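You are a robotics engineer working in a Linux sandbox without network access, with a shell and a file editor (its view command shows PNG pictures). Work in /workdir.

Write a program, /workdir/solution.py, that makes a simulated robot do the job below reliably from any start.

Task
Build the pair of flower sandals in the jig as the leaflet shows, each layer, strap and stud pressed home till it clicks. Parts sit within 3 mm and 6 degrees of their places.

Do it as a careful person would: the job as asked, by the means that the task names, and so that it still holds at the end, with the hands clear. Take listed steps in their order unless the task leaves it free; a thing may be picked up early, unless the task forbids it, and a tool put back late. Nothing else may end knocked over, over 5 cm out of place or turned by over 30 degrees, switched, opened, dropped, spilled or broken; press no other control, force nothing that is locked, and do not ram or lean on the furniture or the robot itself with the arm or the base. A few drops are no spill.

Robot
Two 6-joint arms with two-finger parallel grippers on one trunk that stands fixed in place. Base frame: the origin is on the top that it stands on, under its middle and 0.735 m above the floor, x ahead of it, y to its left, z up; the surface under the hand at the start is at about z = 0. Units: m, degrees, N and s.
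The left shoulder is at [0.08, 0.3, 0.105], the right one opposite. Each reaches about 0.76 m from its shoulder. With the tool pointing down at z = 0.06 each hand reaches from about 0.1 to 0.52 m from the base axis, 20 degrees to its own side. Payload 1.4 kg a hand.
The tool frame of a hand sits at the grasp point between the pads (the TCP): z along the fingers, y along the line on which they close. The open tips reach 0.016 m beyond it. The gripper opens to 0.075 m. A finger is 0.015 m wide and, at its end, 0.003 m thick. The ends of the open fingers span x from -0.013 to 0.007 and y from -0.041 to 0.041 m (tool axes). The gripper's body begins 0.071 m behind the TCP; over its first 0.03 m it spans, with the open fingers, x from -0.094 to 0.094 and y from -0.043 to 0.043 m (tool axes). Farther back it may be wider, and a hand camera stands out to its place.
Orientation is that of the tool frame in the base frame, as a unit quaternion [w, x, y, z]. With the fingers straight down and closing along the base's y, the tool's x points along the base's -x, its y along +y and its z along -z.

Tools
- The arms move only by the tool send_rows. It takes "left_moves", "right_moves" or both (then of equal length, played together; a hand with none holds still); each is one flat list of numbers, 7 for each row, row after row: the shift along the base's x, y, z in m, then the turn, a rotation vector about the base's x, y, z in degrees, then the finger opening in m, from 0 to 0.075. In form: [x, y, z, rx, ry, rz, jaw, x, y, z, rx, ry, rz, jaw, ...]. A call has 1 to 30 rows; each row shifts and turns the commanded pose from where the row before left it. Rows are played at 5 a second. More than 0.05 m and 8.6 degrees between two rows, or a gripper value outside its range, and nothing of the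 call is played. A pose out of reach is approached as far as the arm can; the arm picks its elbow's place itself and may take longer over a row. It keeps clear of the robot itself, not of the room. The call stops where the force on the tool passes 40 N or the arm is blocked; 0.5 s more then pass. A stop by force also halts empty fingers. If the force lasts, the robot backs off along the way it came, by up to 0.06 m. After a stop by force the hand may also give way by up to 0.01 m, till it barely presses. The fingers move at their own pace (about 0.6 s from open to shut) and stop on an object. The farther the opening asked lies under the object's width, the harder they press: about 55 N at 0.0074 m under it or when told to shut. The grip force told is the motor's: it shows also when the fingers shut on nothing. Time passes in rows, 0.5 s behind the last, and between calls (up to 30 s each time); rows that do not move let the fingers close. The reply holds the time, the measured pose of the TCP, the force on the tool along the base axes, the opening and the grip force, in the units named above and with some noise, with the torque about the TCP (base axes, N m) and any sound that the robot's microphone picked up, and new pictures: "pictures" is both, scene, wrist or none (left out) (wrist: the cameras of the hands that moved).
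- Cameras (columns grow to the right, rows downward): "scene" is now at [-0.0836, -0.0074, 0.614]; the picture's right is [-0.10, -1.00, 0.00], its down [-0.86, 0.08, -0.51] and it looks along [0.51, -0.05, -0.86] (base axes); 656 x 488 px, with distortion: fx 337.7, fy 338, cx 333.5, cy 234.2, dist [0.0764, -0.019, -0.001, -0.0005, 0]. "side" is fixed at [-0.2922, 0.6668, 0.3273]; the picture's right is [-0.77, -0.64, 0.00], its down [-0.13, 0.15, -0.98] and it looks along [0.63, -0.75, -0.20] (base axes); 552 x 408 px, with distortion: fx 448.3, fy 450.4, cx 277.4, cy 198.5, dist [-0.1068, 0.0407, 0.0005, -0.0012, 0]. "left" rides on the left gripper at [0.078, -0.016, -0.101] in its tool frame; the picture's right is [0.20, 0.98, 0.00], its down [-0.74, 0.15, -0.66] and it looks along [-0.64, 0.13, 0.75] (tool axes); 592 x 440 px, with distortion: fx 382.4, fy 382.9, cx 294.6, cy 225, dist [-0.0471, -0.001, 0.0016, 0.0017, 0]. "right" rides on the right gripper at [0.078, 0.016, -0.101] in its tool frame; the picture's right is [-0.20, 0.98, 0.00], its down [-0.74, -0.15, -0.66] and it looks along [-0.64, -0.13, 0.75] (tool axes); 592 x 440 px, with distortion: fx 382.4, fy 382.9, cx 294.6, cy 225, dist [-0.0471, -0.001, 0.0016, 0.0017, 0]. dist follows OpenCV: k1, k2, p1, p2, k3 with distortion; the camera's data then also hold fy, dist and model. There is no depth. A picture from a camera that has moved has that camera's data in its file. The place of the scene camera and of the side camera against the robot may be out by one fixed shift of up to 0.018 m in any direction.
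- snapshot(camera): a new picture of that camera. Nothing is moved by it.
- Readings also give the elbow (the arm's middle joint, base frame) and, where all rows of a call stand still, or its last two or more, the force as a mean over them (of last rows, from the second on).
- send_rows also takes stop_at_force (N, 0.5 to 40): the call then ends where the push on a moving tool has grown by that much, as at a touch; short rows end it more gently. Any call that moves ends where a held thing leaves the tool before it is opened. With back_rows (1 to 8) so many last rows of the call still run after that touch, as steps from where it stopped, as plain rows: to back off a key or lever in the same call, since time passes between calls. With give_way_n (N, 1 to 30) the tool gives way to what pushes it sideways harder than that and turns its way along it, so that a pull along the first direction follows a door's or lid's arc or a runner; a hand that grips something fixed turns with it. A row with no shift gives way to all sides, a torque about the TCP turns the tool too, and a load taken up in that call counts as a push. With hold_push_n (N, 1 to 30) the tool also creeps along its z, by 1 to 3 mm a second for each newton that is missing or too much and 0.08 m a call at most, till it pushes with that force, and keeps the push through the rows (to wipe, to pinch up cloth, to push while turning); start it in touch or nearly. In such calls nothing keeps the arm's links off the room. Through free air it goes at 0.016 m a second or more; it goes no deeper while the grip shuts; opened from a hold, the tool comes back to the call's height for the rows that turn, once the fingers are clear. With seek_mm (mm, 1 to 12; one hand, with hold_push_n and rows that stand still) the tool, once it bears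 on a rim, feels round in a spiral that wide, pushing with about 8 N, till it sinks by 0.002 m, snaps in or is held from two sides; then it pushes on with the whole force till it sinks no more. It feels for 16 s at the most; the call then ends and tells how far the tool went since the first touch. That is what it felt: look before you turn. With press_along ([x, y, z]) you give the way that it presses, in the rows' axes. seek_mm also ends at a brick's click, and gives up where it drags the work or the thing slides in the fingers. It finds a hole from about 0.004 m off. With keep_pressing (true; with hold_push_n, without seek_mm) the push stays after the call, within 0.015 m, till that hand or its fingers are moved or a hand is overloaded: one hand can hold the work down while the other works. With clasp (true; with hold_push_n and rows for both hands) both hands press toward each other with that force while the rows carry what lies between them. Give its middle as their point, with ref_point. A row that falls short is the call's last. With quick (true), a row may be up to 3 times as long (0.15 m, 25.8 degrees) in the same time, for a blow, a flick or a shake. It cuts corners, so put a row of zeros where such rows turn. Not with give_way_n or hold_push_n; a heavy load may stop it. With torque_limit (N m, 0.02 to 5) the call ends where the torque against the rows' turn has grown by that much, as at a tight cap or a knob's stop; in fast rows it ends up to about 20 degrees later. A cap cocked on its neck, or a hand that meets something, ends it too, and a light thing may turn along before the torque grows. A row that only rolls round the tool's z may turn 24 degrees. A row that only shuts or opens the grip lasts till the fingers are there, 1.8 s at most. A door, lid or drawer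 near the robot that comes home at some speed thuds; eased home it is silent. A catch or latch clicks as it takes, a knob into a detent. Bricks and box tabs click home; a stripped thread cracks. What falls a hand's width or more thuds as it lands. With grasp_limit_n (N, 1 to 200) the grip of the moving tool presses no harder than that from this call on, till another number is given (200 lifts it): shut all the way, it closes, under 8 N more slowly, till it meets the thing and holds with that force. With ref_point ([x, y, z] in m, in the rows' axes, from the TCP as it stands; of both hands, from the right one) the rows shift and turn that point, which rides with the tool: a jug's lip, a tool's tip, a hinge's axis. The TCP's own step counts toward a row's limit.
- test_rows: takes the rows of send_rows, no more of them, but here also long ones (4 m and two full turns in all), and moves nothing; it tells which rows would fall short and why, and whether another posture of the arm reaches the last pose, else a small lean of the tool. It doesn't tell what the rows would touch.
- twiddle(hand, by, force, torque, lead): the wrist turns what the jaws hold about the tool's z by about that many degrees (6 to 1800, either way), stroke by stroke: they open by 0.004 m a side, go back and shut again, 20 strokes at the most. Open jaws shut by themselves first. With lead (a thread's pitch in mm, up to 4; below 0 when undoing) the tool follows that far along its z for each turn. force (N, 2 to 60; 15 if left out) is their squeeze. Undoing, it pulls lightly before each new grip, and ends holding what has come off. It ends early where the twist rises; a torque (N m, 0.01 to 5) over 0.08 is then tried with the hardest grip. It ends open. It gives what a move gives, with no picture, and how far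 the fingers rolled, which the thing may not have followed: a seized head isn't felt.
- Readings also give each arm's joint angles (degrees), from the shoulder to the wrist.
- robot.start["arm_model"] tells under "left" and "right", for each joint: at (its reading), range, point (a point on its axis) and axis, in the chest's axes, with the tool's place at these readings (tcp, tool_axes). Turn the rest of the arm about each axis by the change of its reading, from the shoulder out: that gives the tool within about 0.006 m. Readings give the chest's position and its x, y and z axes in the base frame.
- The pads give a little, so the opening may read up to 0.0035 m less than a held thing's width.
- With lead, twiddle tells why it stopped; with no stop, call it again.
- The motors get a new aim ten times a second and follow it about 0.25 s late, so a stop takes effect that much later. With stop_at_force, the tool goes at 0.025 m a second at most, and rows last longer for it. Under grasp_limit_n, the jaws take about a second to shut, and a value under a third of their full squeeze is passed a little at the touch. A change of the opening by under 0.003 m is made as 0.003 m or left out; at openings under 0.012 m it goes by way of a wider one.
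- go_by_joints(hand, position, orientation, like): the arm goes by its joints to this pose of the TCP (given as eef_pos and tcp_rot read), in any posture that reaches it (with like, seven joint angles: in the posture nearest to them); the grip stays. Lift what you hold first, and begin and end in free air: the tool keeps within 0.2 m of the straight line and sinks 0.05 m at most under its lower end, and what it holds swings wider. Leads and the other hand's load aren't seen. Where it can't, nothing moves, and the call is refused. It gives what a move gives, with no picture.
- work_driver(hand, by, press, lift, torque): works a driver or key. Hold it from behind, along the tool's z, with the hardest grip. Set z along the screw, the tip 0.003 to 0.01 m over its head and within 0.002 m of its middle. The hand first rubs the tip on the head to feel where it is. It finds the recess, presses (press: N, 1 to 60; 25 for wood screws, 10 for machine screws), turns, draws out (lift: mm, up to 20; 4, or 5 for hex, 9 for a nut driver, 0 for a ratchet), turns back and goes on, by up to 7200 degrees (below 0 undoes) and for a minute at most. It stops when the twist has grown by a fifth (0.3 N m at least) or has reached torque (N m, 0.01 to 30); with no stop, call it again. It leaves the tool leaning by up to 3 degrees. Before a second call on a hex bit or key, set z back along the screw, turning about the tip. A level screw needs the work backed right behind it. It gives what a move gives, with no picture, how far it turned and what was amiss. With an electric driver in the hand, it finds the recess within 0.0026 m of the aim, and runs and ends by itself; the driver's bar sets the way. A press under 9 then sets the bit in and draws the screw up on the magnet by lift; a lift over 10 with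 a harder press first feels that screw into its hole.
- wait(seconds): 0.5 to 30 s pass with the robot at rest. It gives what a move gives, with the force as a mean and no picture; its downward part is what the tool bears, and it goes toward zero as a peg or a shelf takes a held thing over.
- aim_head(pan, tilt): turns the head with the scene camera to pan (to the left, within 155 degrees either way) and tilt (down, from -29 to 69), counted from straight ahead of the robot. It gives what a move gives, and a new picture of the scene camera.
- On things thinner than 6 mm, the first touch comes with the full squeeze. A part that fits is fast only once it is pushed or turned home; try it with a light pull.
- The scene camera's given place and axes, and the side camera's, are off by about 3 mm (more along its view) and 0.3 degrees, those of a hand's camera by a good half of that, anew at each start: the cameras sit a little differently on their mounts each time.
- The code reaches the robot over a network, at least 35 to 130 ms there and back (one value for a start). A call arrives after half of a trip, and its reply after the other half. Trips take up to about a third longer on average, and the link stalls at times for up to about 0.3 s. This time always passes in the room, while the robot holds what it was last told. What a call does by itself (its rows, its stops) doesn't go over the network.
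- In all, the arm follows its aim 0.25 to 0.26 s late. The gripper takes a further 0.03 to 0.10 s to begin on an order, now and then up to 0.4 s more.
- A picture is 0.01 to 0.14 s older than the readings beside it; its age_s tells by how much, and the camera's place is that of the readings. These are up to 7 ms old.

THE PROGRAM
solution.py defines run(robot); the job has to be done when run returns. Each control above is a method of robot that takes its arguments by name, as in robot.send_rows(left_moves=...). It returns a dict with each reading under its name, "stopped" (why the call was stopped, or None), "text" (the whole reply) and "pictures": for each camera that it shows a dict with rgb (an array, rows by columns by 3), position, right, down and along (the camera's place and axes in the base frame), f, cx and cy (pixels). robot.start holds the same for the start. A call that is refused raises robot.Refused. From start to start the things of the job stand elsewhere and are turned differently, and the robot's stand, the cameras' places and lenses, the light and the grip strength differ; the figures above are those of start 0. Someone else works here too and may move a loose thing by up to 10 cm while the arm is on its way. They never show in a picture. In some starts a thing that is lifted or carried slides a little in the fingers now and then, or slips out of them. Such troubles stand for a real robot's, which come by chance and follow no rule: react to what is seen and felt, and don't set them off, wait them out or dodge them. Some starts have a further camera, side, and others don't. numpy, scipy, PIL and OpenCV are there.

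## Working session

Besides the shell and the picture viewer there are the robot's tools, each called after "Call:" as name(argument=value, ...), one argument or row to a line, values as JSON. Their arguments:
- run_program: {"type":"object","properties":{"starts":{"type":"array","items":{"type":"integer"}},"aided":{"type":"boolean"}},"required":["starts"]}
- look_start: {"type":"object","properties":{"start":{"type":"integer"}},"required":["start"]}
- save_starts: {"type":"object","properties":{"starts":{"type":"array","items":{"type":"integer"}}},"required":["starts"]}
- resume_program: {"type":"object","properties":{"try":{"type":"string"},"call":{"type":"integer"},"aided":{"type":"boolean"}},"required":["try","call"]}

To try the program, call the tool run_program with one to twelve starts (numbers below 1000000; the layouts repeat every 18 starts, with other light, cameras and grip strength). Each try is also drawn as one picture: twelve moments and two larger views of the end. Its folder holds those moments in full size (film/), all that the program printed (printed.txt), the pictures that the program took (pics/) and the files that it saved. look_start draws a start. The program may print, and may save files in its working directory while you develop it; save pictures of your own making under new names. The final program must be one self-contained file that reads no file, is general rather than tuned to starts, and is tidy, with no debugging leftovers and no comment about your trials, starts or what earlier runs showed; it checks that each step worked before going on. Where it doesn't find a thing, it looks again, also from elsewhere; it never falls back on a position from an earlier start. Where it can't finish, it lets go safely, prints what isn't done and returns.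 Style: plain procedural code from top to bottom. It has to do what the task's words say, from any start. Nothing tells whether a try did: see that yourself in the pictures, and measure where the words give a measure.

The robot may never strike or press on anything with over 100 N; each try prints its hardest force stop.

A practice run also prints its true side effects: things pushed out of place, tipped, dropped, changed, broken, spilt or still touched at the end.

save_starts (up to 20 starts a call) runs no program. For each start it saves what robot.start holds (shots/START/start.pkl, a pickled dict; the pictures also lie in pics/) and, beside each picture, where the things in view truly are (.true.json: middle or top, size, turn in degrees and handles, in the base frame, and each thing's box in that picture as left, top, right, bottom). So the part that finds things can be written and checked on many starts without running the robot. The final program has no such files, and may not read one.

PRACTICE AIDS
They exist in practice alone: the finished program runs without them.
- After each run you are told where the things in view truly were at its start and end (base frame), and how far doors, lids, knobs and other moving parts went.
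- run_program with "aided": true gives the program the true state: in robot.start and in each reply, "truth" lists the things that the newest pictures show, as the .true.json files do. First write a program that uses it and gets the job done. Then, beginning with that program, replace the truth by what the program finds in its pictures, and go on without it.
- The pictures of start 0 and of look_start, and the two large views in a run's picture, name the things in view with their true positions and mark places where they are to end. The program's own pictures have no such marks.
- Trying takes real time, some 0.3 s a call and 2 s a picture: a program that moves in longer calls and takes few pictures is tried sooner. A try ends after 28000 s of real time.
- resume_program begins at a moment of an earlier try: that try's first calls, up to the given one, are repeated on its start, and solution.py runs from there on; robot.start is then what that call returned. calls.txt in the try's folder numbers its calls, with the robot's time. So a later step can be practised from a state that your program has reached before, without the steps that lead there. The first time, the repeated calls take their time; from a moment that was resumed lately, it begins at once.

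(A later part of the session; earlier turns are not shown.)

```bash
cd /workdir/dev; cat src/c_move.py src/d_find.py
```

```text
# ---------------------------------------------------------------- keeping clear

CHART_CORNER, CHART_CELL, CHART_SHAPE = np.array([-450, -600]), 2.5, (560, 440)


def bench_heights():
    """The heights of everything that stays where it is."""
    y, x = np.indices(CHART_SHAPE) * CHART_CELL + CHART_CORNER[::-1, None, None]
    heights = np.zeros(CHART_SHAPE, np.float32)

    def lift(where, height):
        heights[:] = np.maximum(heights, where * height)

    for x0, x1, y0, y1, height in FURNITURE:
        lift((x > x0) & (x < x1) & (y > y0) & (y < y1), height)
    for x0, y0, y1 in LEAFLETS:
        lift((x > x0) & (y > y0) & (y < y1), np.minimum(2 * (x - x0) + 4, 290))
    x, y = x - S['base'][0, 3], y - S['base'][1, 3]
    lift(np.hypot(x, y) < 58, 30)
    lift((x < 30) & (np.abs(y) < 30), 900)
    lift((x < 105) & (np.abs(np.abs(y) - FOOT[1]) < 105), 6)
    lift(np.hypot(x - FOOT[0], np.abs(y) - FOOT[1]) < 55, 140)
    return heights


def chart(without=None):
    """Heights grown sideways by what fingertips, the gripper and the arm have to keep clear."""
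    heights = S['bench'].copy() if S['surveyed'] else np.maximum(S['bench'], 45)
    clouds = [skin(thing) for thing in known() if thing is not without] + S['stands']
    for points in clouds:
        column, row = ((points[:, :2] - CHART_CORNER) / CHART_CELL + 0.5).astype(int).T
        np.maximum.at(heights, (row.clip(0, CHART_SHAPE[0] - 1), column.clip(0, CHART_SHAPE[1] - 1)), points[:, 2])
    tips, tight, wide = (cv2.dilate(heights, cv2.getStructuringElement(cv2.MORPH_ELLIPSE, (n, n))) for n in (3, 7, 13))
    return dict(tips=tips, tight=tight, wide=wide, arm=cv2.dilate(heights, np.ones((41, 41))))


def known():
    return [S['jig']] + [part for part in S['parts'] if not part['lost']]


def height_at(heights, points):
    return sample(heights, (points[..., :2] - CHART_CORNER) / CHART_CELL)


def above(heights, points):
    return (points[..., 2] - height_at(heights, points)).min(-1)


@lru_cache(None)
def gripper_shape(hand, opening):
    """Points on the fingertips, and on the rest of the gripper with its camera."""
    rings = np.array([np.c_[loop, np.full(6, z)] for side in SIDES.values()
                      for loop, z in finger_rings(side, opening, (2, 1, 2, 1))]).reshape(2, -1, 6, 3)
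    tips = np.concatenate([rings[:, 3:], (rings[:, 2:3] + rings[:, 3:4]) / 2], 1).reshape(-1, 3)
    body = [(x, y * reach, z) for y in (-1, 0, 1) for xs, reach, z in
            (((12, -25, -65, -105), opening / 2 + 28, -66), ((10, -45, -98), 45, -95)) for x in xs]
    camera = (80, -16 * SIDES[hand], -104) + 20 * unit(np.array(
        [(0, 0, 1), (1, 0, 1), (1, 0, 0), (0, 1, 0), (0, -1, 0), (1, 1, 1), (1, -1, 1), (1, 0, -1)]))
    return tips, np.vstack([body, camera, rings[:, 1:3].reshape(-1, 3)[::2]])


def gripper_points(hand, openings):
    share = np.asarray(openings)[..., None, None] / 75
    return [shut + share * (wide - shut) for shut, wide in zip(gripper_shape(hand, 0), gripper_shape(hand, 75))]


def arm_points(hand, q):
    """Points along the column and the upper arm, and along the forearm and the wrist."""
    shoulder, elbow, wrist, palm, _ = (foot(hand) @ link for link in links(q))
    upper = carry(shoulder, np.array([(0, 0, z) for z in (0, 60, 130, 200, UPPER)]))
    column = shoulder[..., None, :3, 3] - (0, 0, 55)
    fore = carry(elbow, np.array([(0, 0, 0), (-60, 0, 50), (-60, 0, 115), (-60, 0, 180), (-60, 0, 245)]))
    return np.concatenate([column, upper], -2), np.concatenate([fore, carry(palm, np.array([(0, 0, 0), (0, 0, 45)]))], -2)


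def apart(points, others):
    squares = (points ** 2).sum(-1)[..., None] + (others ** 2).sum(-1)[..., None, :]
    return np.sqrt(np.maximum(squares - 2 * points @ np.swapaxes(others, -1, -2), 0).min((-1, -2)))


def room(hand, q, opening, maps, load=None, close=False):
    """The least clearance of the arm, its gripper and what that carries, while the other arm is parked."""
    pose = tool_at(hand, q)
    tips, body = gripper_points(hand, opening)
    tips, body = carry(pose, tips if load is None else np.vstack([tips, load])), carry(pose, body)
    upper, fore = arm_points(hand, q)
    idle = np.vstack([*arm_points(other(hand), PARKED),
                      carry(tool_at(other(hand), PARKED), np.array([(-44, 0, -90), (60, 0, -100), (-10, 0, -15)]))])
    return np.min([above(maps['tips' if close else 'wide'], tips), above(maps['tight' if close else 'wide'], body) - 2,
                   above(maps['arm'], fore) - 45,
                   2.5 * (apart(body, upper) - 62), apart(body, idle) - 85, apart(fore, idle) - 120], 0)


# ---------------------------------------------------------------- moving

STILL = np.zeros((1, 6))


def command(hand, rows, strict=True, **options):
    """Play rows of shifts and turns. Notes clicks, and raises Trouble at a drop or an unwanted stop."""
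    rows = np.c_[rows[:, :3] / 1000, rows[:, 3:], np.full(len(rows), S['opening'][hand] / 1000)]
    for first in range(0, len(rows), 30):
        reply = S['robot'].send_rows(**{hand + '_moves': rows[first:first + 30].ravel().tolist()}, **options)
        S['now'].update(reply)
        S['clicked'] |= any(sound in str(reply.get('heard')) for sound in ('snap', 'click'))
        held = S['held']
        if held and ('left the tool' in reply['text'] or gape(held['hand']) < 0.45 * held['gripped']):
            held['part'].update(lost=True, pose=tool(held['hand']) @ held['pose'])
            S['held'] = None
            raise Trouble(f"the {held['part']['name']} slipped out of the fingers")
        if strict and (reply['stopped'] or 'out of reach' in reply['text']):
            raise Trouble(f"the {hand} arm did not get there: {reply['stopped'] or 'out of reach'}")
    return reply


def set_fingers(hand, opening, **options):
    if opening != S['opening'][hand]:
        S['opening'][hand] = opening
        command(hand, STILL.repeat(3, 0), strict=False, **options)


def look(hand):
    return hand_view(hand, command(hand, STILL, strict=False, pictures='wrist')['pictures'][hand])


def go(hand, pose, tolerance=2., tries=3, strict=True):
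    """Go straight to a pose. The soft joints fall short, so what is missing is sent again."""
    for _ in range(tries):
        way = offset(links(joints(hand))[-1], links(joints_for(hand, pose)[0])[-1])
        count = int(max(norm(way[:3]) / 14, norm(way[3:]) / 5)) + 1
        command(hand, np.vstack([np.tile(way / count, (count, 1)), STILL]), strict)
        if norm(offset(tool(hand), pose) * (1, 1, 1, 0.8, 0.8, 0.8)) < tolerance:
            break


def resample(corners, count):
    """Joint angles evenly along paths that are given by their corners."""
    lengths = np.r_[0, np.cumsum(np.abs(np.diff(corners, axis=0) * (2, 2, 1.5, 1, 1, 0.7)).max(1) + 1e-6)]
    return np.stack([np.interp(np.linspace(0, lengths[-1], count), lengths, c) for c in corners.T], 1), lengths[-1]


def route(hand, goal):
    """A way in joint space with room to spare: raised at the shoulder, and round about if need be."""
    start, held = joints(hand), S['held']
    load = None if not held else carry(held['pose'], shape(held['part']['kind'], held['part']['side'])['skin'][::23])
    opening, maps = gape(hand), chart(held and held['part'])
    raise_by = np.eye(6)[1] * -np.array([0, 5, 10, 17, 26])[:, None]
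    ways = [[start, start + a, goal + b, goal] for a in raise_by for b in raise_by]
    for _ in range(10):
        paths, lengths = zip(*(resample(np.array(way), 70) for way in ways))
        gaps = room(hand, np.array(paths), opening, maps, load)
        from_end = np.array(lengths)[:, None] * np.minimum(np.linspace(0, 1, 70), np.linspace(1, 0, 70))
        wanted = np.minimum(22, np.where(np.arange(70) < 35, gaps[0, 0], gaps[0, -1]) - 3 + 0.8 * from_end)
        short = np.maximum(wanted - gaps, 0).max(1)
        best = np.argmin(short + 0.01 * np.array(lengths))
        if short[best] < 6:
            return np.array(ways[best])
        vias = S['rng'].uniform((-25, -35, 50, 0, -50, -60), (25, 20, 130, 80, 50, 60), (60, 6))
        vias[:, 0] += S['rng'].uniform(min(start[0], goal[0], 30), max(start[0], goal[0], -30), 60)
        ways = [[start, start + a, via, goal + b, goal] for via in vias for a, b in [S['rng'].choice(raise_by[1:], 2)]]
    raise Trouble(f'the {hand} arm has no free way')


def travel(hand, goal):
    """Take an arm to joint angles, after parking the other one."""
    if S['working'] == other(hand):
        travel(other(hand), PARKED)
    S['working'] = hand
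    poses = links(resample(route(hand, goal), 300)[0])[-1]
    moves = np.maximum(norm(np.diff(poses[:, :3, 3], axis=0), axis=1) / 36,
                       norm(untwist(poses[1:] @ inv(poses[:-1]))[:, 3:], axis=1) / 6.5)
    done = np.r_[0, np.cumsum(moves)]
    stops = poses[np.searchsorted(done, np.linspace(0, done[-1], int(done[-1]) + 2)).clip(0, 299)]
    command(hand, np.vstack([offset(a, b) for a, b in zip(stops, stops[1:])] + [STILL]))


def backed(pose, gap):
    """Tool poses drawn back by the gap, halfway between straight up and along the fingers."""
    away = gap * unit((0, 0, 1) - pose[..., :3, 2])
    return shift(away[..., 0], away[..., 1], away[..., 2]) @ pose


# ---------------------------------------------------------------- finding things

# Tests on log(red / green) and log(blue / green), both counted from the table's.
COLOURS = {
    'tread': lambda r, b: (r > 0.1) & (r < 0.5) & (b < 0.17),
    'midsole': lambda r, b: (r > -0.05) & (r < 0.5) & (b > 0.12),
    'footbed': lambda r, b: (np.abs(r) < 0.1) & (np.abs(b) < 0.25),
    'cushion': lambda r, b: (r < -0.3) & (b > 0.3),
    'toe strap': lambda r, b: r > 0.5,
    'instep strap': lambda r, b: r > 0.5,
    'flower': lambda r, b: (r < -0.04) & (r > -0.3) & (b > 0.12),
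    'stud': lambda r, b: (b < -0.33) & (r < 0.45),
}
BLOB_AREAS = {'cushion': (250, 900), 'toe strap': (350, 2600), 'instep strap': (350, 2600),
              'flower': (200, 1100), 'stud': (40, 330)}
GROUND_STEP = 2.5


def ground_grid(step, z=0.):
    x, y = np.meshgrid(np.arange(TABLE[0], TABLE[1], step), np.arange(TABLE[2], TABLE[3], step))
    return np.dstack([x, y, np.full(x.shape, z)])


def tint(view):
    """The picture's colours as differences from the table's."""
    if 'tint' not in view:
        logs = np.log(view['rgb'] + 10)
        colours = logs[..., ::2] - logs[..., 1:2]
        table = ground_grid(10).reshape(-1, 3)
        uv = pixels(view, table[height_at(S['bench'], table) == 0])
        uv = uv[sample(view['free'], uv) > 2]
        view['tint'] = colours - np.median(sample(colours, uv) if len(uv) > 50 else colours.reshape(-1, 2), 0)
    return view['tint']


def colour_share(views, thing, others=()):
    """How much of the thing, as far as it is in sight, has the colour of its kind."""
    points, votes = skin(thing)[::3], []
    for view in views:
        uv = pixels(view, points)
        seen = (sample(view['free'], uv) > 2) & ~hidden(points, view['pose'][:3, 3], others)
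        votes.append(COLOURS[thing['kind']](*sample(tint(view), uv[seen]).T))
    votes = np.concatenate(votes)
    return votes.mean() if len(votes) else 0


def ground_edges(views, z, farthest):
    """The views' edges, laid on the level plane at height z and averaged."""
    grid = ground_grid(GROUND_STEP, z)
    total, weights = np.zeros(grid.shape[:2] + (2,), np.float32), np.full(grid.shape[:2], 1e-3, np.float32)
    for view in views:
        uv, distance = pixels(view, grid).astype(np.float32), norm(grid - view['pose'][:3, 3], axis=2)
        smooth = cv2.GaussianBlur(tone(view), (0, 0), 0.35 * GROUND_STEP * view['f'] / view['pose'][2, 3])
        weight = (sample(view['free'], uv) > 7) * (distance < farthest) * (view['pose'][2, 3] / distance) ** 3
        total += edge_field(cv2.remap(smooth, uv, None, cv2.INTER_LINEAR), 0.02) * weight[..., None]
        weights += weight
    return cv2.GaussianBlur(total / weights[..., None], (0, 0), 0.8)


def match_outline(edges, loop, yaws, count):
    """The best places of an outline among the edges on a plane, as (score, pose)."""
    half = int(norm(loop, axis=1).max() / GROUND_STEP) + 2
    best, best_yaw = np.zeros(edges.shape[:2], np.float32), np.zeros(edges.shape[:2])
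    for yaw in yaws:
        turned = loop @ turn('z', yaw)[:2, :2].T
        kernel = np.zeros((2 * half + 1, 2 * half + 1, 2), np.float32)
        column, row = np.round(turned / GROUND_STEP + half).astype(int).T
        np.add.at(kernel, (row, column), doubled(loop_normals(turned)) / len(loop))
        score = sum(cv2.filter2D(edges[..., i], -1, kernel[..., i], borderType=cv2.BORDER_CONSTANT) for i in (0, 1))
        best_yaw[score > best] = yaw
        best = np.maximum(best, score)
    found = []
    for _ in range(count):
        row, column = np.unravel_index(best.argmax(), best.shape)
        place = shift(TABLE[0] + GROUND_STEP * column, TABLE[2] + GROUND_STEP * row)
        found.append((best[row, column], place @ turn('z', best_yaw[row, column])))
        cv2.circle(best, (int(column), int(row)), 12, 0, -1)
    return found


def find_jig():
    """Find the jig with the head camera, and set the robot's base in the jig's frame."""
    picture, (pan, tilt) = S['robot'].snapshot(camera='scene')['pictures']['scene'], S['now']['head pan, tilt']
    plate = rectangle((0, 0), *JIG_SIZE[:2], [70, 70])
    for other_pan, other_tilt in ((pan + 20, tilt), (pan - 20, tilt), (0, 45), (-40, 50), (30, 50), (pan, tilt)):
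        view = as_view(picture, S['base'] @ camera_pose(picture))
        score, pose = match_outline(ground_edges([view], JIG_SIZE[2], 1200), plate, (0, -2, 2), 1)[0]
        if score > 0.54:
            S['base'] = inv(origin(pose)) @ S['base']
            return
        picture = S['robot'].aim_head(pan=other_pan, tilt=other_tilt)['pictures']['scene']
    raise Trouble('the jig is not in sight')


def viewpoints(hand, targets, count, nearest, farthest):
    """Joint angles, drawn at random, from which the hand's camera looks down on one of the targets."""
    rng, mount = S['rng'], S['mount'][hand]
    target = targets[rng.integers(len(targets), size=count)]
    x, y, _ = (target - foot(hand)[:3, 3]).T
    pose = (turn('z', np.degrees(np.arctan2(y, x))) @ turn('y', rng.uniform(-50, 15, count))
            @ turn('x', rng.uniform(-40, 40, count)) @ turn('z', rng.uniform(-115, 115, count)) @ DOWN)
    ray = pose[:, :3, :3] @ mount[:3, :3] @ unit(np.array([0, -0.22, 1]))
    pose[:, :3, 3] = target - ray * rng.uniform(nearest, farthest, (count, 1)) - pose[:, :3, :3] @ mount[:3, 3]
    q, margin = joints_for(hand, pose)
    q = q[(margin > 8) & (ray[:, 2] < -0.6)]
    return q[room(hand, q, 75, chart()) > 30] if len(q) else q


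def in_sight(hand, q, points, border):
    """Which points the hand's camera would see well from each of the joint angles."""
    cameras, blank = tool_at(hand, q) @ S['mount'][hand], S['blank'][hand]
    rays = points - cameras[:, None, :3, 3]
    distance = norm(rays, axis=2)
    free = sample(blank['free'], project(blank, carry(inv(cameras), points))) > border
    return free & (distance < 400) & (rays[..., 2] < -0.6 * distance)


def visit(hand, q):
    """A list with the view from these joint angles; it is empty if the arm does not get there."""
    try:
        travel(hand, q)
        set_fingers(hand, 75)
        return [look(hand)]
    except Trouble as trouble:
        print(trouble)
        return []


def calibrate(hand):
    """Look at the jig in the postures that the arm's errors leave most in doubt. Gives the views."""
    marks, views = shape('jig', 1)['edges'][::9, 0], []
    for _ in range(12):
        q = viewpoints(hand, marks * (0.3, 0.3, 1), 1500, 190, 330)
        if not len(q):
            break
        share = in_sight(hand, q, marks, 10).mean(1)
        q = q[np.argsort(-share)[:max(3, (share > 0.62).sum()) if views else 3][:60]]
        views += [view for view in visit(hand, max(q, key=lambda one: np.linalg.slogdet(doubt(hand, one))[1]))
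                  if anchor(view, count=800 if views else 4000)]
        if len(views) == 6:
            break
    return views


def survey(targets):
    """Views from the hands that between them cover the target points."""
    q = {hand: viewpoints(hand, targets, 2500, 210, 330) for hand in S['hands']}
    sight = {hand: in_sight(hand, q[hand], targets, 28) for hand in q if len(q[hand])}
    unseen, chosen, views = np.ones(len(targets), bool), {hand: [] for hand in SIDES}, []
    while sight:
        gain, hand, i = max(((s @ (1 * unseen)).max(), hand, (s @ (1 * unseen)).argmax()) for hand, s in sight.items())
        if gain < 3:
            break
        unseen &= ~sight[hand][i]
        chosen[hand].append(q[hand][i])
    for hand in sorted(SIDES, key=lambda one: one != S['working']):
        while chosen[hand]:
            nearest = np.argmin([np.abs(one - joints(hand)).max() for one in chosen[hand]])
            views += visit(hand, chosen[hand].pop(nearest))
    return views


def resting(kind, side):
    """The ways in which a part rests on a level top. A strap is taken to lie with its toe edge up."""
    if kind not in STRAPS:
        return [np.eye(4)]
    _, _, width, half = STRAPS[kind]
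    skew = np.degrees(np.arctan(0.83 * STAGGER / half * side))
    return [shift(z=width / 2 + 0.7) @ turn('y', -90.8) @ turn('z', -skew), shift(z=TAB)]


def best_views(views, thing, count):
    """The views that show most of a thing, and largest."""
    points = skin(thing)[::9]
    worth = [(sample(view['free'], pixels(view, points)) > 6).mean() ** 2
             * view['pose'][2, 3] / norm(view['pose'][:3, 3] - thing['pose'][:3, 3]) ** 2 for view in views]
    return [views[i] for i in np.argsort(worth)[::-1][:count]]


def rated(views, thing, sway, yaw):
    """A guess fitted to the views, with a rating of how well edges and colour bear it out."""
    others, pivot = known(), origin(thing['pose'])
    found = fit(views, [thing], pivot, spread((sway, sway, 1.5, 0.4, 0.4, yaw)), others)
    seeming = dict(thing, pose=found['motion'] @ thing['pose'])
    rating = found['quality'] * min(1, found['seen'] / 30) * min(1, colour_share(views, seeming, others) / 0.5)
    return dict(thing, pose=slid(thing['pose'], seeming['pose']), rating=rating, rise=found['twist'][2])


def sole_guesses(views, kind, side):
    guesses = []
    for z in (STAND, 0) if kind == 'footbed' else (0,):
        edges = ground_edges(views, z + KINDS[kind]['top'], 480)
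        for _, pose in match_outline(edges, sole_outline(side), range(0, 360, 5), 7):
            thing = dict(kind=kind, side=side, pose=shift(z=z) @ pose)
            near = best_views(views, thing, 2)
            if colour_share(near, thing, known()) > 0.3:
                guesses.append(rated(near, thing, 2.5, 3))
    return guesses


def blobs(views, kind):
    """Patches of a kind's colour that no known thing accounts for, as (view, a point under the patch)."""
    found, heights = [], chart()['tips']
    for view in views:
        mask = (COLOURS[kind](*np.moveaxis(tint(view), 2, 0)) & (view['free'] > 2)).astype(np.uint8)
        for thing in known():
            if thing['kind'] == kind or (thing['kind'] in STRAPS and kind in STRAPS):
                cv2.fillConvexPoly(mask, cv2.convexHull(pixels(view, skin(thing)).clip(-999, 999).astype(np.int32)), 0)
        mask = cv2.morphologyEx(cv2.morphologyEx(mask, cv2.MORPH_OPEN, np.ones((3, 3))), cv2.MORPH_CLOSE, np.ones((5, 5)))
        _, labels, stats, centres = cv2.connectedComponentsWithStats(mask)
        for label in np.flatnonzero(stats[:, 4] > 40)[1:]:
            ray = view['pose'][:3, :3] @ unit(np.r_[(centres[label] - view['centre']) / view['f'], 1])
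            way = view['pose'][:3, 3] + ray * np.arange(60., 480)[:, None]
            middle = 11 if kind in STRAPS else 0.55 * KINDS[kind]['top']
            hits = np.flatnonzero(way[:, 2] < height_at(heights, way) + middle)
            if len(hits) and height_at(S['bench'], way[hits[0]]) < 10:
                distance, low, high = 60 + hits[0], *BLOB_AREAS[kind]
                cut = view['free'][labels == label].min() < 4
                if low < stats[label, 4] * (distance / view['f']) ** 2 < high:
                    found.append((distance / -ray[2] + 500 * cut, view, way[hits[0]], height_at(heights, way[hits[0]])))
    kept = []
    for _, view, point, ground in sorted(found, key=lambda one: one[0]):
        if sum(norm(point - before) < 18 for _, before, _ in kept) < 2:
            kept.append((view, point, ground))
    return kept


def small_guesses(views, kind, side):
    guesses = []
    for view, point, ground in blobs(views, kind):
        eye, things = view['pose'][:3, 3], []
        for rest in resting(kind, side):
            for yaw in range(0, 360 // KINDS[kind]['turns'], 15):
                thing = dict(kind=kind, side=side, pose=turn('z', yaw) @ rest)
                middle = skin(thing).mean(0)
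                x, y, _ = eye + (point - eye) * (ground + middle[2] - eye[2]) / (point[2] - eye[2]) - middle
                things.append(dict(thing, pose=shift(x, y, ground) @ thing['pose']))
        if len(things) > 3:
            sway = spread((3, 3, 0.1, 0.1, 0.1, 5))
            things.sort(key=lambda one: -rough_fit([view], [one], origin(one['pose']), sway, count=100, finest=2)[1])
        guesses += [rated([view], thing, 3, 7) for thing in things[:3]]
    return guesses


def identify(views, kinds):
    """Find the parts that are lost in the views."""
    for kind in kinds:
        missing = [part for part in S['parts'] if part['kind'] == kind and part['lost']]
        handed = kind in SOLES or kind in STRAPS
        sides = {part['side'] for part in missing} if handed else {1} if missing else ()
        guesses = [guess for side in sides for guess in (sole_guesses if kind in SOLES else small_guesses)(views, kind, side)]
        taken = []
        for guess in sorted(guesses, key=lambda one: -one['rating']):
            middle = skin(guess).mean(0)
            free = all(norm(middle - skin(thing).mean(0)) > (45 if kind in SOLES else 13)
                       for thing in known()[1:] + taken if (thing['kind'] in SOLES) == (kind in SOLES))
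            wanting = [side for side in sides if side == guess['side']]
            places = len([part for part in missing if part['side'] in wanting or not handed])
            if guess['rating'] > 0.45 and free and sum(one['side'] == guess['side'] for one in taken) < places:
                taken.append(guess)
        for guess in sorted(taken, key=lambda one: -one['pose'][1, 3]):
            part = next(part for part in missing if part['lost'] and (part['side'] == guess['side'] or not handed))
            if kind in STRAPS and part['pose'] is not None:
                # Its ends look alike: take the way round that it has had to turn less for.
                guess['pose'] = min((guess['pose'], guess['pose'] @ turn('z', 180)), key=lambda one: norm(offset(part['pose'], one)[3:]))
            part.update(pose=guess['pose'], lost=False, level=True)
            if kind == 'footbed' and abs(guess['pose'][2, 3] - STAND) < 1:
                S['stands'].append(carry(guess['pose'], np.mgrid[-54:55:3, -21:22:3, 0:1].reshape(3, -1).T))


def learn_from_soles(views):
    """Soles that lie level tell a camera's height and lean, which calibrates the arms far from the jig."""
    for view in views:
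        for part in S['parts']:
            if part['kind'] in SOLES and not part['lost']:
                refresh(view)
                sighting(view, part, 3, teach=True)
    for view in views:
        refresh(view)


def refresh(view):
    view['pose'] = tool_at(view['hand'], view['q']) @ S['mount'][view['hand']]


def sighting(view, part, sway, teach=False):
    """Fit a loose part to a hand's view; its place is in doubt by the sway."""
    pivot, lean = origin(part['pose']), 0.2 if part['level'] else 3
    looseness = spread((sway, sway, lean, lean, lean, 1.2 * sway))
    reckoned = view['pose'] @ inv(S['mount'][view['hand']])
    covariance = looseness + reframed(doubt(view['hand'], view['q']), inv(pivot) @ reckoned)
    found = fit([view], [part], pivot, covariance, [thing for thing in known() if thing is not part])
    if teach and found['quality'] > 0.6 and found['seen'] > 110:
        learn(view, found, pivot, covariance, looseness)
    return found


def table_points(centre=None, radius=0):
    points = ground_grid(22).reshape(-1, 3)
    keep = (height_at(S['bench'], points) < 10) & (points[:, 0] > S['base'][0, 3] + 20)
    return points[keep if centre is None else keep & (norm(points[:, :2] - centre[:2], axis=1) < radius)]


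def search(part):
    """Look for a lost part round where it last was, and then all over the table."""
    for radius in (70, 170, None, None):
        if part['lost'] and (radius is None or part['pose'] is not None):
            points = table_points(part['pose'][:3, 3] if radius else None, radius)
            views = survey(points) if len(points) else []
            if views:
                identify(views, KINDS)
    if part['lost']:
        raise Trouble(f"the {part['name']} is nowhere to be seen")
```

```bash
cd /workdir/dev; cat src/e_plan.py
```

```text
# ---------------------------------------------------------------- planning grasps and regrasps

def grasp(site, tilt, width, price, use, lean=0.):
    """Fingertips at a site's origin, closing along its y. A tilt below 0 lowers the camera.

    A lean lowers one finger; the part turns square to the fingers as they shut. 'seat' grasps can seat
    the part, 'move' grasps turn it over or round, and 'rescue' grasps get it out of awkward places.
    """
    approach, grip = (site @ turn('y', tilt) @ turn('x', angle) @ DOWN @ shift(*-TIP) for angle in (lean, 0))
    return approach, grip, width, price + abs(lean) / 8, use


def sole_grasps(kind, side):
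    for (x, y, wider), tilt, yaw in product(((-15, 3, 0), (-40, 0.9, 1), (29, 0.3, 15)), (0, -15, -30, 14, 28), (0, 180)):
        z = (3 if kind == 'midsole' else 1.5) + 5.4 * abs(np.sin(np.radians(tilt)))
        yield grasp(shift(x, y * side, z) @ turn('z', yaw), tilt, KINDS[kind]['width'] + wider,
                    abs(tilt) / 25 + 1.5 * (wider > 0), 'seat')


def strap_grasps(kind, side):
    """Across both feet or, while it lies on its edge, by its wall."""
    (outer, inner, width, _), span = STRAPS[kind], KINDS[kind]['width']
    lying, points = resting(kind, side)[0], shape(kind, side)['skin']
    for end in turn('z', np.array([0, 180])):
        for x, z, tilt, price in ((0, 2.5, 0, 0), (0, 3, -12, 1), (0, 3, 12, 1), (3, 1, 41, 0), (-3, 1, -54, 0.3),
                                  (1, 1.5, 68, 0.2), (-1, 1.5, -68, 0.2), (0, 2, 90, 0), (0, 2, -90, 0)):
            yield grasp(end @ shift(x, 0, z), tilt, span, price, 'seat' if abs(tilt) < 20 else 'move')
        for tilt in (52, 112, 130, -112, -130):
            yield grasp(end @ shift(2 * np.sign(tilt), 0, 2), tilt, span, 0.5, 'rescue')
    a, b = np.add(outer, inner) / 2
    for angle in np.radians((25, 50, 130, 155) if kind == 'toe strap' else (15, 165)):
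        y, z = a * np.cos(angle), b * np.sin(angle)
        wall = (shift(width / 2 - 9 + STAGGER * side * (2 * angle / np.pi - 1), y, z)
                @ turn('x', np.degrees(np.arctan2(z / b ** 2, y / a ** 2))) @ turn('y', 90))
        for yaw, tilt, lean in product((0, 180), (0, -20, -38), (0, 12, -12, 24, -24)):
            found = [grasp(end @ wall @ turn('z', yaw), tilt, 4, 1.5 - tilt / 40, 'rescue', lean)
                     for end in turn('z', np.array([0, 180]))]
            if carry(lying @ found[0][0] @ inv(found[0][1]), points)[:, 2].min() > -2.5:
                yield from found


def small_grasps(kind):
    z, yaws = {'cushion': (7.3, range(0, 360, 15)), 'flower': (1.2, range(18, 360, 36)), 'stud': (2, range(0, 360, 15))}[kind]
    for tilt, yaw, lean in product((0, -15, -30, -42, 15, 30), yaws, (0,) if kind == 'flower' else (0, 10, -10)):
        lifted = z + (5.4 * abs(np.sin(np.radians(tilt))) + abs(lean) / 5 if kind != 'cushion' else 0)
        usual = tilt in (0, -15) and not lean and (kind == 'flower' or yaw % 30 == 0)
        yield grasp(shift(z=lifted) @ turn('z', yaw), tilt, KINDS[kind]['width'], abs(tilt) / 12 + abs(lean) / 8,
                    'seat' if usual else 'rescue', lean)


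@lru_cache(None)
def grasps(kind, side):
    found = sole_grasps(kind, side) if kind in SOLES else strap_grasps(kind, side) if kind in STRAPS else small_grasps(kind)
    return tuple(map(np.array, zip(*found)))


def parent(part):
    carrier = KINDS[part['kind']]['on']
    return next(thing for thing in [S['jig']] + S['parts']
                if thing['kind'] == carrier and (carrier == 'jig' or thing['side'] == part['side']))


def seat_pose(part):
    (x, y, z), below = KINDS[part['kind']]['seat'], parent(part)
    return (below['pose'] if below['home'] else seat_pose(below)) @ shift(x, y * part['side'], z)


def effort(hand, poses, opening, maps, slack=0.):
    """A price for having the tool at each of the poses and just back from it; infinite where it can't be."""
    flat, opening = poses.reshape(-1, 4, 4), np.broadcast_to(opening, poses.shape[:-2]).ravel()
    (q, margin), (q_back, margin_back) = joints_for(hand, flat), joints_for(hand, backed(flat, BACK))
    margin = np.minimum(margin, margin_back + 2)
    price = np.full(len(flat), np.inf)
    ok = np.flatnonzero(margin > 4 - 2 * slack)
    for at, least in ((q, 0.5 - slack), (q_back, 6 - 2 * slack)):
        if len(ok):
            ok = ok[room(hand, at[ok], opening[ok], maps, close=True) > least]
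    if len(ok):
        crowded = above(maps['wide'], carry(flat[ok], np.concatenate(gripper_points(hand, opening[ok]), -2))) < -1
        price[ok] = np.maximum(22 - margin[ok], 0) / 14 + 0.5 * crowded
    return price.reshape(poses.shape[:-2])


def free_spots(part, maps, count):
    """Random places on the table for the part: the poses to let go of it in, and those it comes to rest in."""
    rng, rests, tries = np.random.default_rng(S['troubles']), resting(part['kind'], part['side']), 12 * count
    if part['kind'] in STRAPS:
        rests = [rests[0], rests[0] @ turn('z', 180), rests[1], rests[1]]
    place = shift(rng.uniform(S['base'][0, 3] + 130, 200, tries), rng.uniform(-400, 360, tries))
    place = place @ turn('z', rng.uniform(0, 360, tries))
    which = rng.integers(len(rests), size=tries)
    rest, standing = np.array(rests)[which], which > 1
    release = place @ shift(z=0.8 + 0.8 * standing) @ rest @ turn('y', standing * rng.choice((-4, 4), tries))
    points = carry(release, shape(part['kind'], part['side'])['skin'][::29])
    points += 6 * unit(points - points.mean(1, keepdims=True))
    clear = np.flatnonzero(height_at(maps['tight'], points).max(1) == 0)[:count]
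    return release[clear], (place @ rest)[clear]


def plan(part, spare):
    """The cheapest way from where the part is to its seat, with regrasps on the table if need be.

    The fingers open by the spare beyond the part's width. Gives the first grasp and the price of going
    on from each place where it could end, or None.
    """
    maps, (approaches, grips, widths, prices, uses) = chart(part), grasps(part['kind'], part['side'])
    openings, turns = np.minimum(widths + spare, 75), KINDS[part['kind']]['turns']
    seats = seat_pose(part) @ turn('z', np.arange(turns) * 360 / turns)
    release, rest = free_spots(part, maps, 1600 if part['kind'] in STRAPS else 400)
    release, rest = np.concatenate([seats, release]), np.concatenate([seats, rest])
    ways, first, put, take = [], [], [], []
    for hand in S['hands']:
        here = effort(hand, part['pose'] @ approaches, openings, maps) + prices
        chosen = np.union1d(np.flatnonzero(uses != 'rescue'), [i for i in np.argsort(here)[:6] if here[i] < np.inf])
        chosen = chosen.astype(int)
        ways += [(hand, i) for i in chosen]
        first.append(here[chosen])
        put.append(effort(hand, release[:, None] @ grips[chosen], openings[chosen], maps))
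        put[-1][:turns, uses[chosen] != 'seat'] = np.inf
        take.append(effort(hand, rest[turns:, None] @ approaches[chosen], openings[chosen], maps) + prices[chosen])
    first, put, take = np.hstack(first), np.hstack(put), np.hstack(take)
    to_go = np.r_[np.zeros(turns), np.full(len(release) - turns, np.inf)]
    for _ in range(5):
        onward = (put + to_go[:, None]).min(0)
        to_go[turns:] = 4 + (take + onward).min(1)
    if (first + onward).min() == np.inf:
        return None
    hand, i = ways[np.argmin(first + onward)]
    return dict(part=part, hand=hand, approach=approaches[i], grip=grips[i], width=widths[i],
                opening=round(openings[i]), seating=uses[i] == 'seat', release=release, rest=rest, to_go=to_go, troubles=0)


def next_move(part):
    """A plan for the part or, where it can't be had, one that takes a neighbour out of its way."""
    way = plan(part, 15) or plan(part, 8)
    neighbours = [thing for thing in known() if thing is not part and not thing['home']]
    for thing in sorted(neighbours, key=lambda one: apart(skin(one)[::5], skin(part)[::5])):
        if not way and apart(skin(thing)[::5], skin(part)[::5]) < 60:
            way = plan(thing, 15) or plan(thing, 8)
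            if way:
                near = norm(way['rest'][:, :2, 3] - part['pose'][:2, 3], axis=1) < 150
                way.update(seating=False, to_go=way['to_go'] + 20 * near)
    if not way:
        raise Trouble(f"no grasp of the {part['name']} leads to its seat")
    return way
```

```bash
cd /workdir/dev; cat src/f_do.py
```

```text
# ---------------------------------------------------------------- handling parts

def locate(hand, part, sway):
    """Where a loose part seems to be to this hand. Raises Trouble if it is no longer there."""
    view = look(hand)
    found = sighting(view, part, sway)
    seeming = found['motion'] @ part['pose']
    if found['quality'] < 0.45 or colour_share([view], dict(part, pose=seeming)) < 0.25:
        part['lost'] = True
        raise Trouble(f"the {part['name']} is not where it was")
    part['pose'] = slid(part['pose'], seeming) if part['level'] else seeming
    return seeming


def held_thing(view, pose):
    """The held part at a pose in the tool's frame, as a view's gripper has it. Foam is squeezed narrower."""
    held = S['held']
    squeeze = (gape(held['hand']) + 1) / held['width']
    squeeze = squeeze if held['part']['kind'] == 'midsole' and squeeze < 0.88 else 1
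    return dict(held['part'], pose=view['pose'] @ inv(S['mount'][held['hand']]) @ np.diag([1, squeeze, 1, 1]) @ pose)


def sense_grip(view):
    """Measure how the part sits between the fingers, looking farther if it has slid."""
    held = S['held']
    gripper = view['pose'] @ inv(S['mount'][held['hand']])
    thing, pivot = held_thing(view, held['expected']), gripper @ shift(*TIP)
    sigmas = np.array([1.5, 0.6, 1, 1.2, 2.5, 2])
    found = fit([view], [thing], pivot, spread(sigmas))
    if found['quality'] < 0.75 or norm(found['twist'] / sigmas) > 3.5:
        wide = fit([view], [thing], pivot, spread((5, 1, 4, 3, 9, 4)), count=2500)
        if wide['quality'] > found['quality'] + 0.05:
            held['expected'] = inv(gripper) @ wide['motion'] @ gripper @ held['expected']
            found = dict(wide, motion=np.eye(4))
    held['pose'] = inv(gripper) @ found['motion'] @ gripper @ held['expected']
    return found['quality']


def pick(way):
    part, hand, grip = way['part'], way['hand'], way['approach']
    seeming = part['pose']
    set_fingers(hand, way['opening'])
    travel(hand, joints_for(hand, backed(seeming @ grip, BACK))[0])
    for gap, sway in ((BACK, 5), (14, 2)):
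        go(hand, backed(seeming @ grip, gap), 4)
        seeming = locate(hand, part, sway)
        if not np.isfinite(effort(hand, part['pose'] @ grip, way['opening'], chart(part), 1.5)):
            raise Trouble(f"the {part['name']} needs another grasp")
    go(hand, backed(seeming @ grip, 3), 1.5, 2)
    go(hand, seeming @ grip, 0.8)
    set_fingers(hand, 0, grasp_limit_n=40)
    width, wanted = gape(hand), way['width']
    least = wanted * {'midsole': 0.5, 'tread': 0.8}.get(part['kind'], 1) - 4
    if not max(least, 1.5) < width < wanted + 4.5:
        raise Trouble(f"the fingers missed the {part['name']}")
    S['held'] = dict(way, gripped=width, pose=inv(way['grip']), expected=inv(way['grip']))
    go(hand, shift(z=32) @ seeming @ grip, tries=1)
    sense_grip(look(hand))


def let_go(hand):
    opening, S['held'] = S['held']['opening'], None
    set_fingers(hand, opening)
    go(hand, backed(tool(hand), BACK), 6, 2)


def put_down(release, rest):
    held = S['held']
    hand = held['hand']
    travel(hand, joints_for(hand, shift(z=30) @ release @ inv(held['pose']))[0])
    go(hand, shift(z=8) @ release @ inv(held['pose']), 3)
    sense_grip(look(hand))
    go(hand, release @ inv(held['pose']), 1, 2)
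    held['part'].update(pose=rest, level=True)
    let_go(hand)


def sandal(side):
    return [part for part in S['parts'] if part['home'] and part['side'] == side]


def follow_sandal(view, side, others):
    """A sandal has some play between the jig's pins: keep track of it."""
    parts = sandal(side)
    if parts:
        found = fit([view], parts, origin(parts[0]['pose']), spread((0.5, 0.5, 0.2, 0.1, 0.1, 0.4)), [S['jig'], *others])
        if found['quality'] > 0.55 and found['seen'] > 40:
            motion = slid(parts[0]['pose'], found['motion'] @ parts[0]['pose']) @ inv(parts[0]['pose'])
            for part in parts:
                part['pose'] = motion @ part['pose']


def aim_at_seat(way_round):
    """Look at the held part and its seat. Gives the tool's pose, as the arm reckons it, that seats the part."""
    held = S['held']
    hand, part = held['hand'], held['part']
    view = look(hand)
    if sense_grip(view) < 0.35:
        raise Trouble(f"the {part['name']} sits askew in the fingers")
    load = [held_thing(view, held['pose'])]
    if not anchor(view, load):
        raise Trouble('the jig cannot be made out')
    follow_sandal(view, part['side'], load)
    drift = tool(hand) @ S['mount'][hand] @ inv(view['pose'])
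    return drift @ seat_pose(part) @ way_round @ inv(held['pose'])


def push(hand, force, **options):
    command(hand, STILL.repeat(6, 0), strict=False, hold_push_n=force, press_along=[0, 0, -1], **options)


def engaged(goal):
    """Whether the held part has sunk well into its seat; the goal is the tool's pose when it is home."""
    held = S['held']
    return S['clicked'] or tool(held['hand'])[2, 3] - goal[2, 3] < 0.45 * KINDS[held['part']['kind']]['entry']


def insert(way_round):
    """Line the held part up over its seat, lower it in and press it home."""
    hand, part = S['held']['hand'], S['held']['part']
    entry, click = KINDS[part['kind']]['entry'], KINDS[part['kind']]['click']
    goal = seat_pose(part) @ way_round @ inv(S['held']['pose'])
    travel(hand, joints_for(hand, shift(z=entry + 24) @ goal)[0])
    go(hand, shift(z=entry + 14) @ goal, 3)
    for attempt in range(5):
        for _ in range(4):
            goal = aim_at_seat(way_round)
            if norm(offset(tool(hand), shift(z=entry + 3) @ goal) * (1, 1, 0.3, 0.3, 0.3, 0.5)) < 1:
                break
            go(hand, shift(z=entry + 3) @ goal, 0.7)
        for gap in entry + np.array([1.5, 0.3, -1, -2.5]):
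            go(hand, shift(z=gap) @ goal, tries=1)
        push(hand, 5)
        if not engaged(goal) and (attempt or part['kind'] == 'midsole'):
            push(hand, 8, seek_mm=2.5)
        if engaged(goal):
            for force in (10, 16, 22) if click else () if part['kind'] == 'flower' else (12,):
                if not S['clicked']:
                    push(hand, force)
            if S['clicked'] or not click or engaged(aim_at_seat(way_round)):
                return
        go(hand, shift(z=entry + 4) @ goal, 1.5)
    go(hand, shift(z=entry + 25) @ goal)
    S['held']['seating'] = False
    raise Trouble(f"the {part['name']} does not go in")


def press_with_fingertips(hand, part):
    """Press on the top of a part that has not clicked in the grip."""
    touch = part['pose'] @ shift(z=KINDS[part['kind']]['top'])
    pose = tool(hand)
    pose[:3, 3] = touch[:3, 3] - pose[:3, :3] @ TIP
    go(hand, shift(z=12) @ pose)
    set_fingers(hand, 0)
    view = look(hand)
    if anchor(view, [part]):
        pose = tool(hand) @ S['mount'][hand] @ inv(view['pose']) @ pose
    go(hand, shift(z=2) @ pose, 0.8)
    for force in (5, 12, 18, 24, 29):
        if not S['clicked']:
            push(hand, force)
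    go(hand, shift(z=25) @ pose, 3)


def inspect(hand, part):
    """Measure a part that has been let go on its seat. Tells whether it sits there."""
    view = look(hand)
    anchor(view, [part])
    follow_sandal(view, part['side'], [part])
    found = fit([view], [part], origin(part['pose']), spread((1.5, 1.5, 1.5, 1.5, 1.5, 3)), landmarks())
    seeming = found['motion'] @ part['pose']
    x, y, z, roll, pitch, yaw = offset(part['pose'], seeming)
    lean = 1.8 if part['kind'] in SOLES else 5
    sits = found['quality'] > 0.45 and np.hypot(x, y) < 2.7 and z < 2 and np.hypot(roll, pitch) < lean and abs(yaw) < 4.5
    part.update(pose=slid(part['pose'], seeming) if sits else part['pose'] if S['clicked'] else seeming,
                level=sits, lost=found['quality'] <= 0.45 and not S['clicked'])
    return sits


def seat(way_round):
    hand, part = S['held']['hand'], S['held']['part']
    kind = KINDS[part['kind']]
    S['clicked'] = False
    insert(way_round)
    part['pose'] = seat_pose(part) @ way_round
    let_go(hand)
    sits = inspect(hand, part)
    if sits and kind['click'] and not S['clicked']:
        press_with_fingertips(hand, part)
    part['home'] = S['clicked'] if kind['click'] else sits
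    if not part['home']:
        if sits and part['kind'] in STRAPS:
            # A strap looks the same from both ends, but clicks only one way round.
            part['pose'] = part['pose'] @ turn('z', 180)
        raise Trouble(f"the {part['name']} " + ('does not click' if sits else 'does not sit right'))


def deliver():
    """Take the held part to its seat or, if this grip won't do for that, to the best spot for a regrasp."""
    held = S['held']
    part, turns = held['part'], KINDS[held['part']['kind']]['turns']
    poses = held['release'] @ inv(held['pose'])
    price = effort(held['hand'], poses, held['opening'], chart(part), 1.5) + np.minimum(held['to_go'], 50)
    price += 0.001 * norm(poses[:, :3, 3] - tool(held['hand'])[:3, 3], axis=1)
    if not held['seating']:
        price[:turns] = np.inf
    best = np.argmin(price)
    if not np.isfinite(price[best]):
        put_down(shift(z=1) @ part['pose'], part['pose'])
    elif best < turns:
        seat(turn('z', best * 360 / turns))
    else:
        put_down(held['release'][best], held['rest'][best])


def back_off():
    """After trouble: open an empty hand, and lift it clear."""
    hand = S['working']
    try:
        if not S['held']:
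            set_fingers(hand, max(S['opening'][hand], min(75, round(gape(hand)) + 14)))
        if room(hand, joints(hand), gape(hand), chart()) < 25:
            go(hand, backed(tool(hand), 25), 6, 2, strict=False)
    except Trouble as trouble:
        print(trouble)


def persist(step, *arguments):
    """Take a step, and after trouble take it again."""
    for _ in range(8):
        try:
            return step(*arguments)
        except Trouble as trouble:
            print(trouble)
            S['troubles'] += 1
            back_off()
            if S['held']:
                S['held']['troubles'] += 1
                S['held']['seating'] &= S['held']['troubles'] < 2
    raise Trouble('giving up')


def fit_part(part):
    for _ in range(7):
        if not S['held']:
            if part['lost']:
                search(part)
            pick(next_move(part))
        deliver()
        if part['home']:
            return
    raise Trouble(f"the {part['name']} gets no nearer to its seat")


# ---------------------------------------------------------------- the job

def set_up(robot):
    S.update(robot=robot, now=dict(robot.start), rng=np.random.default_rng(0), base=shift(-300, 160),
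             errors={hand: ERROR_MEAN.copy() for hand in SIDES}, lessons={hand: [] for hand in SIDES},
             opening={hand: 75 for hand in SIDES}, jig=dict(kind='jig', side=1, pose=np.eye(4), home=True), stands=[],
             held=None, clicked=False, troubles=0, working='left', surveyed=False)
    S['error covariance'] = {hand: spread(ERROR_SPREAD) for hand in SIDES}
    S['parts'] = [dict(kind=kind, side=side, name=f'{name} {kind}', pose=None, lost=True, home=False, level=True)
                  for kind in KINDS for name, side in SIDES.items()]
    S['mount'] = {hand: find_mount(hand, [robot.start['pictures'][hand]]) for hand in SIDES}
    S['blank'] = {hand: hand_view(hand, robot.start['pictures'][hand]) for hand in SIDES}


def raise_arms():
    for hand in SIDES:
        poses = links(np.linspace(joints(hand), PARKED, 24))[-1]
        command(hand, np.vstack([offset(a, b) for a, b in zip(poses, poses[1:])] + [STILL]))


def take_stock():
    """Calibrate both arms at the jig and find the parts."""
    views = {hand: calibrate(hand) for hand in SIDES}
    S['hands'] = [hand for hand in SIDES if len(views[hand]) > 3]
    if not S['hands']:
        raise Trouble('the hand cameras cannot make out the jig')
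    views = [view for hand in S['hands'] for view in views[hand]] + survey(table_points())
    S['surveyed'] = True
    for view in views:
        refresh(view)
    identify(views, SOLES)
    learn_from_soles(views)
    identify(views, KINDS)


def stand_down():
    """Put down what is still held, and take the hands away."""
    if S['held']:
        S['held']['seating'] = False
        deliver()
    travel(S['working'], PARKED)


def run(robot):
    set_up(robot)
    try:
        raise_arms()
        find_jig()
        S['bench'] = bench_heights()
        persist(take_stock)
        for part in S['parts']:
            persist(fit_part, part)
    except Trouble as trouble:
        print(trouble)
    try:
        if 'bench' in S:
            persist(stand_down)
    except Trouble as trouble:
        print(trouble)
    undone = [part['name'] for part in S['parts'] if not part['home']]
    print('Not done: ' + ', '.join(undone) if undone else 'Both sandals are built.')
```

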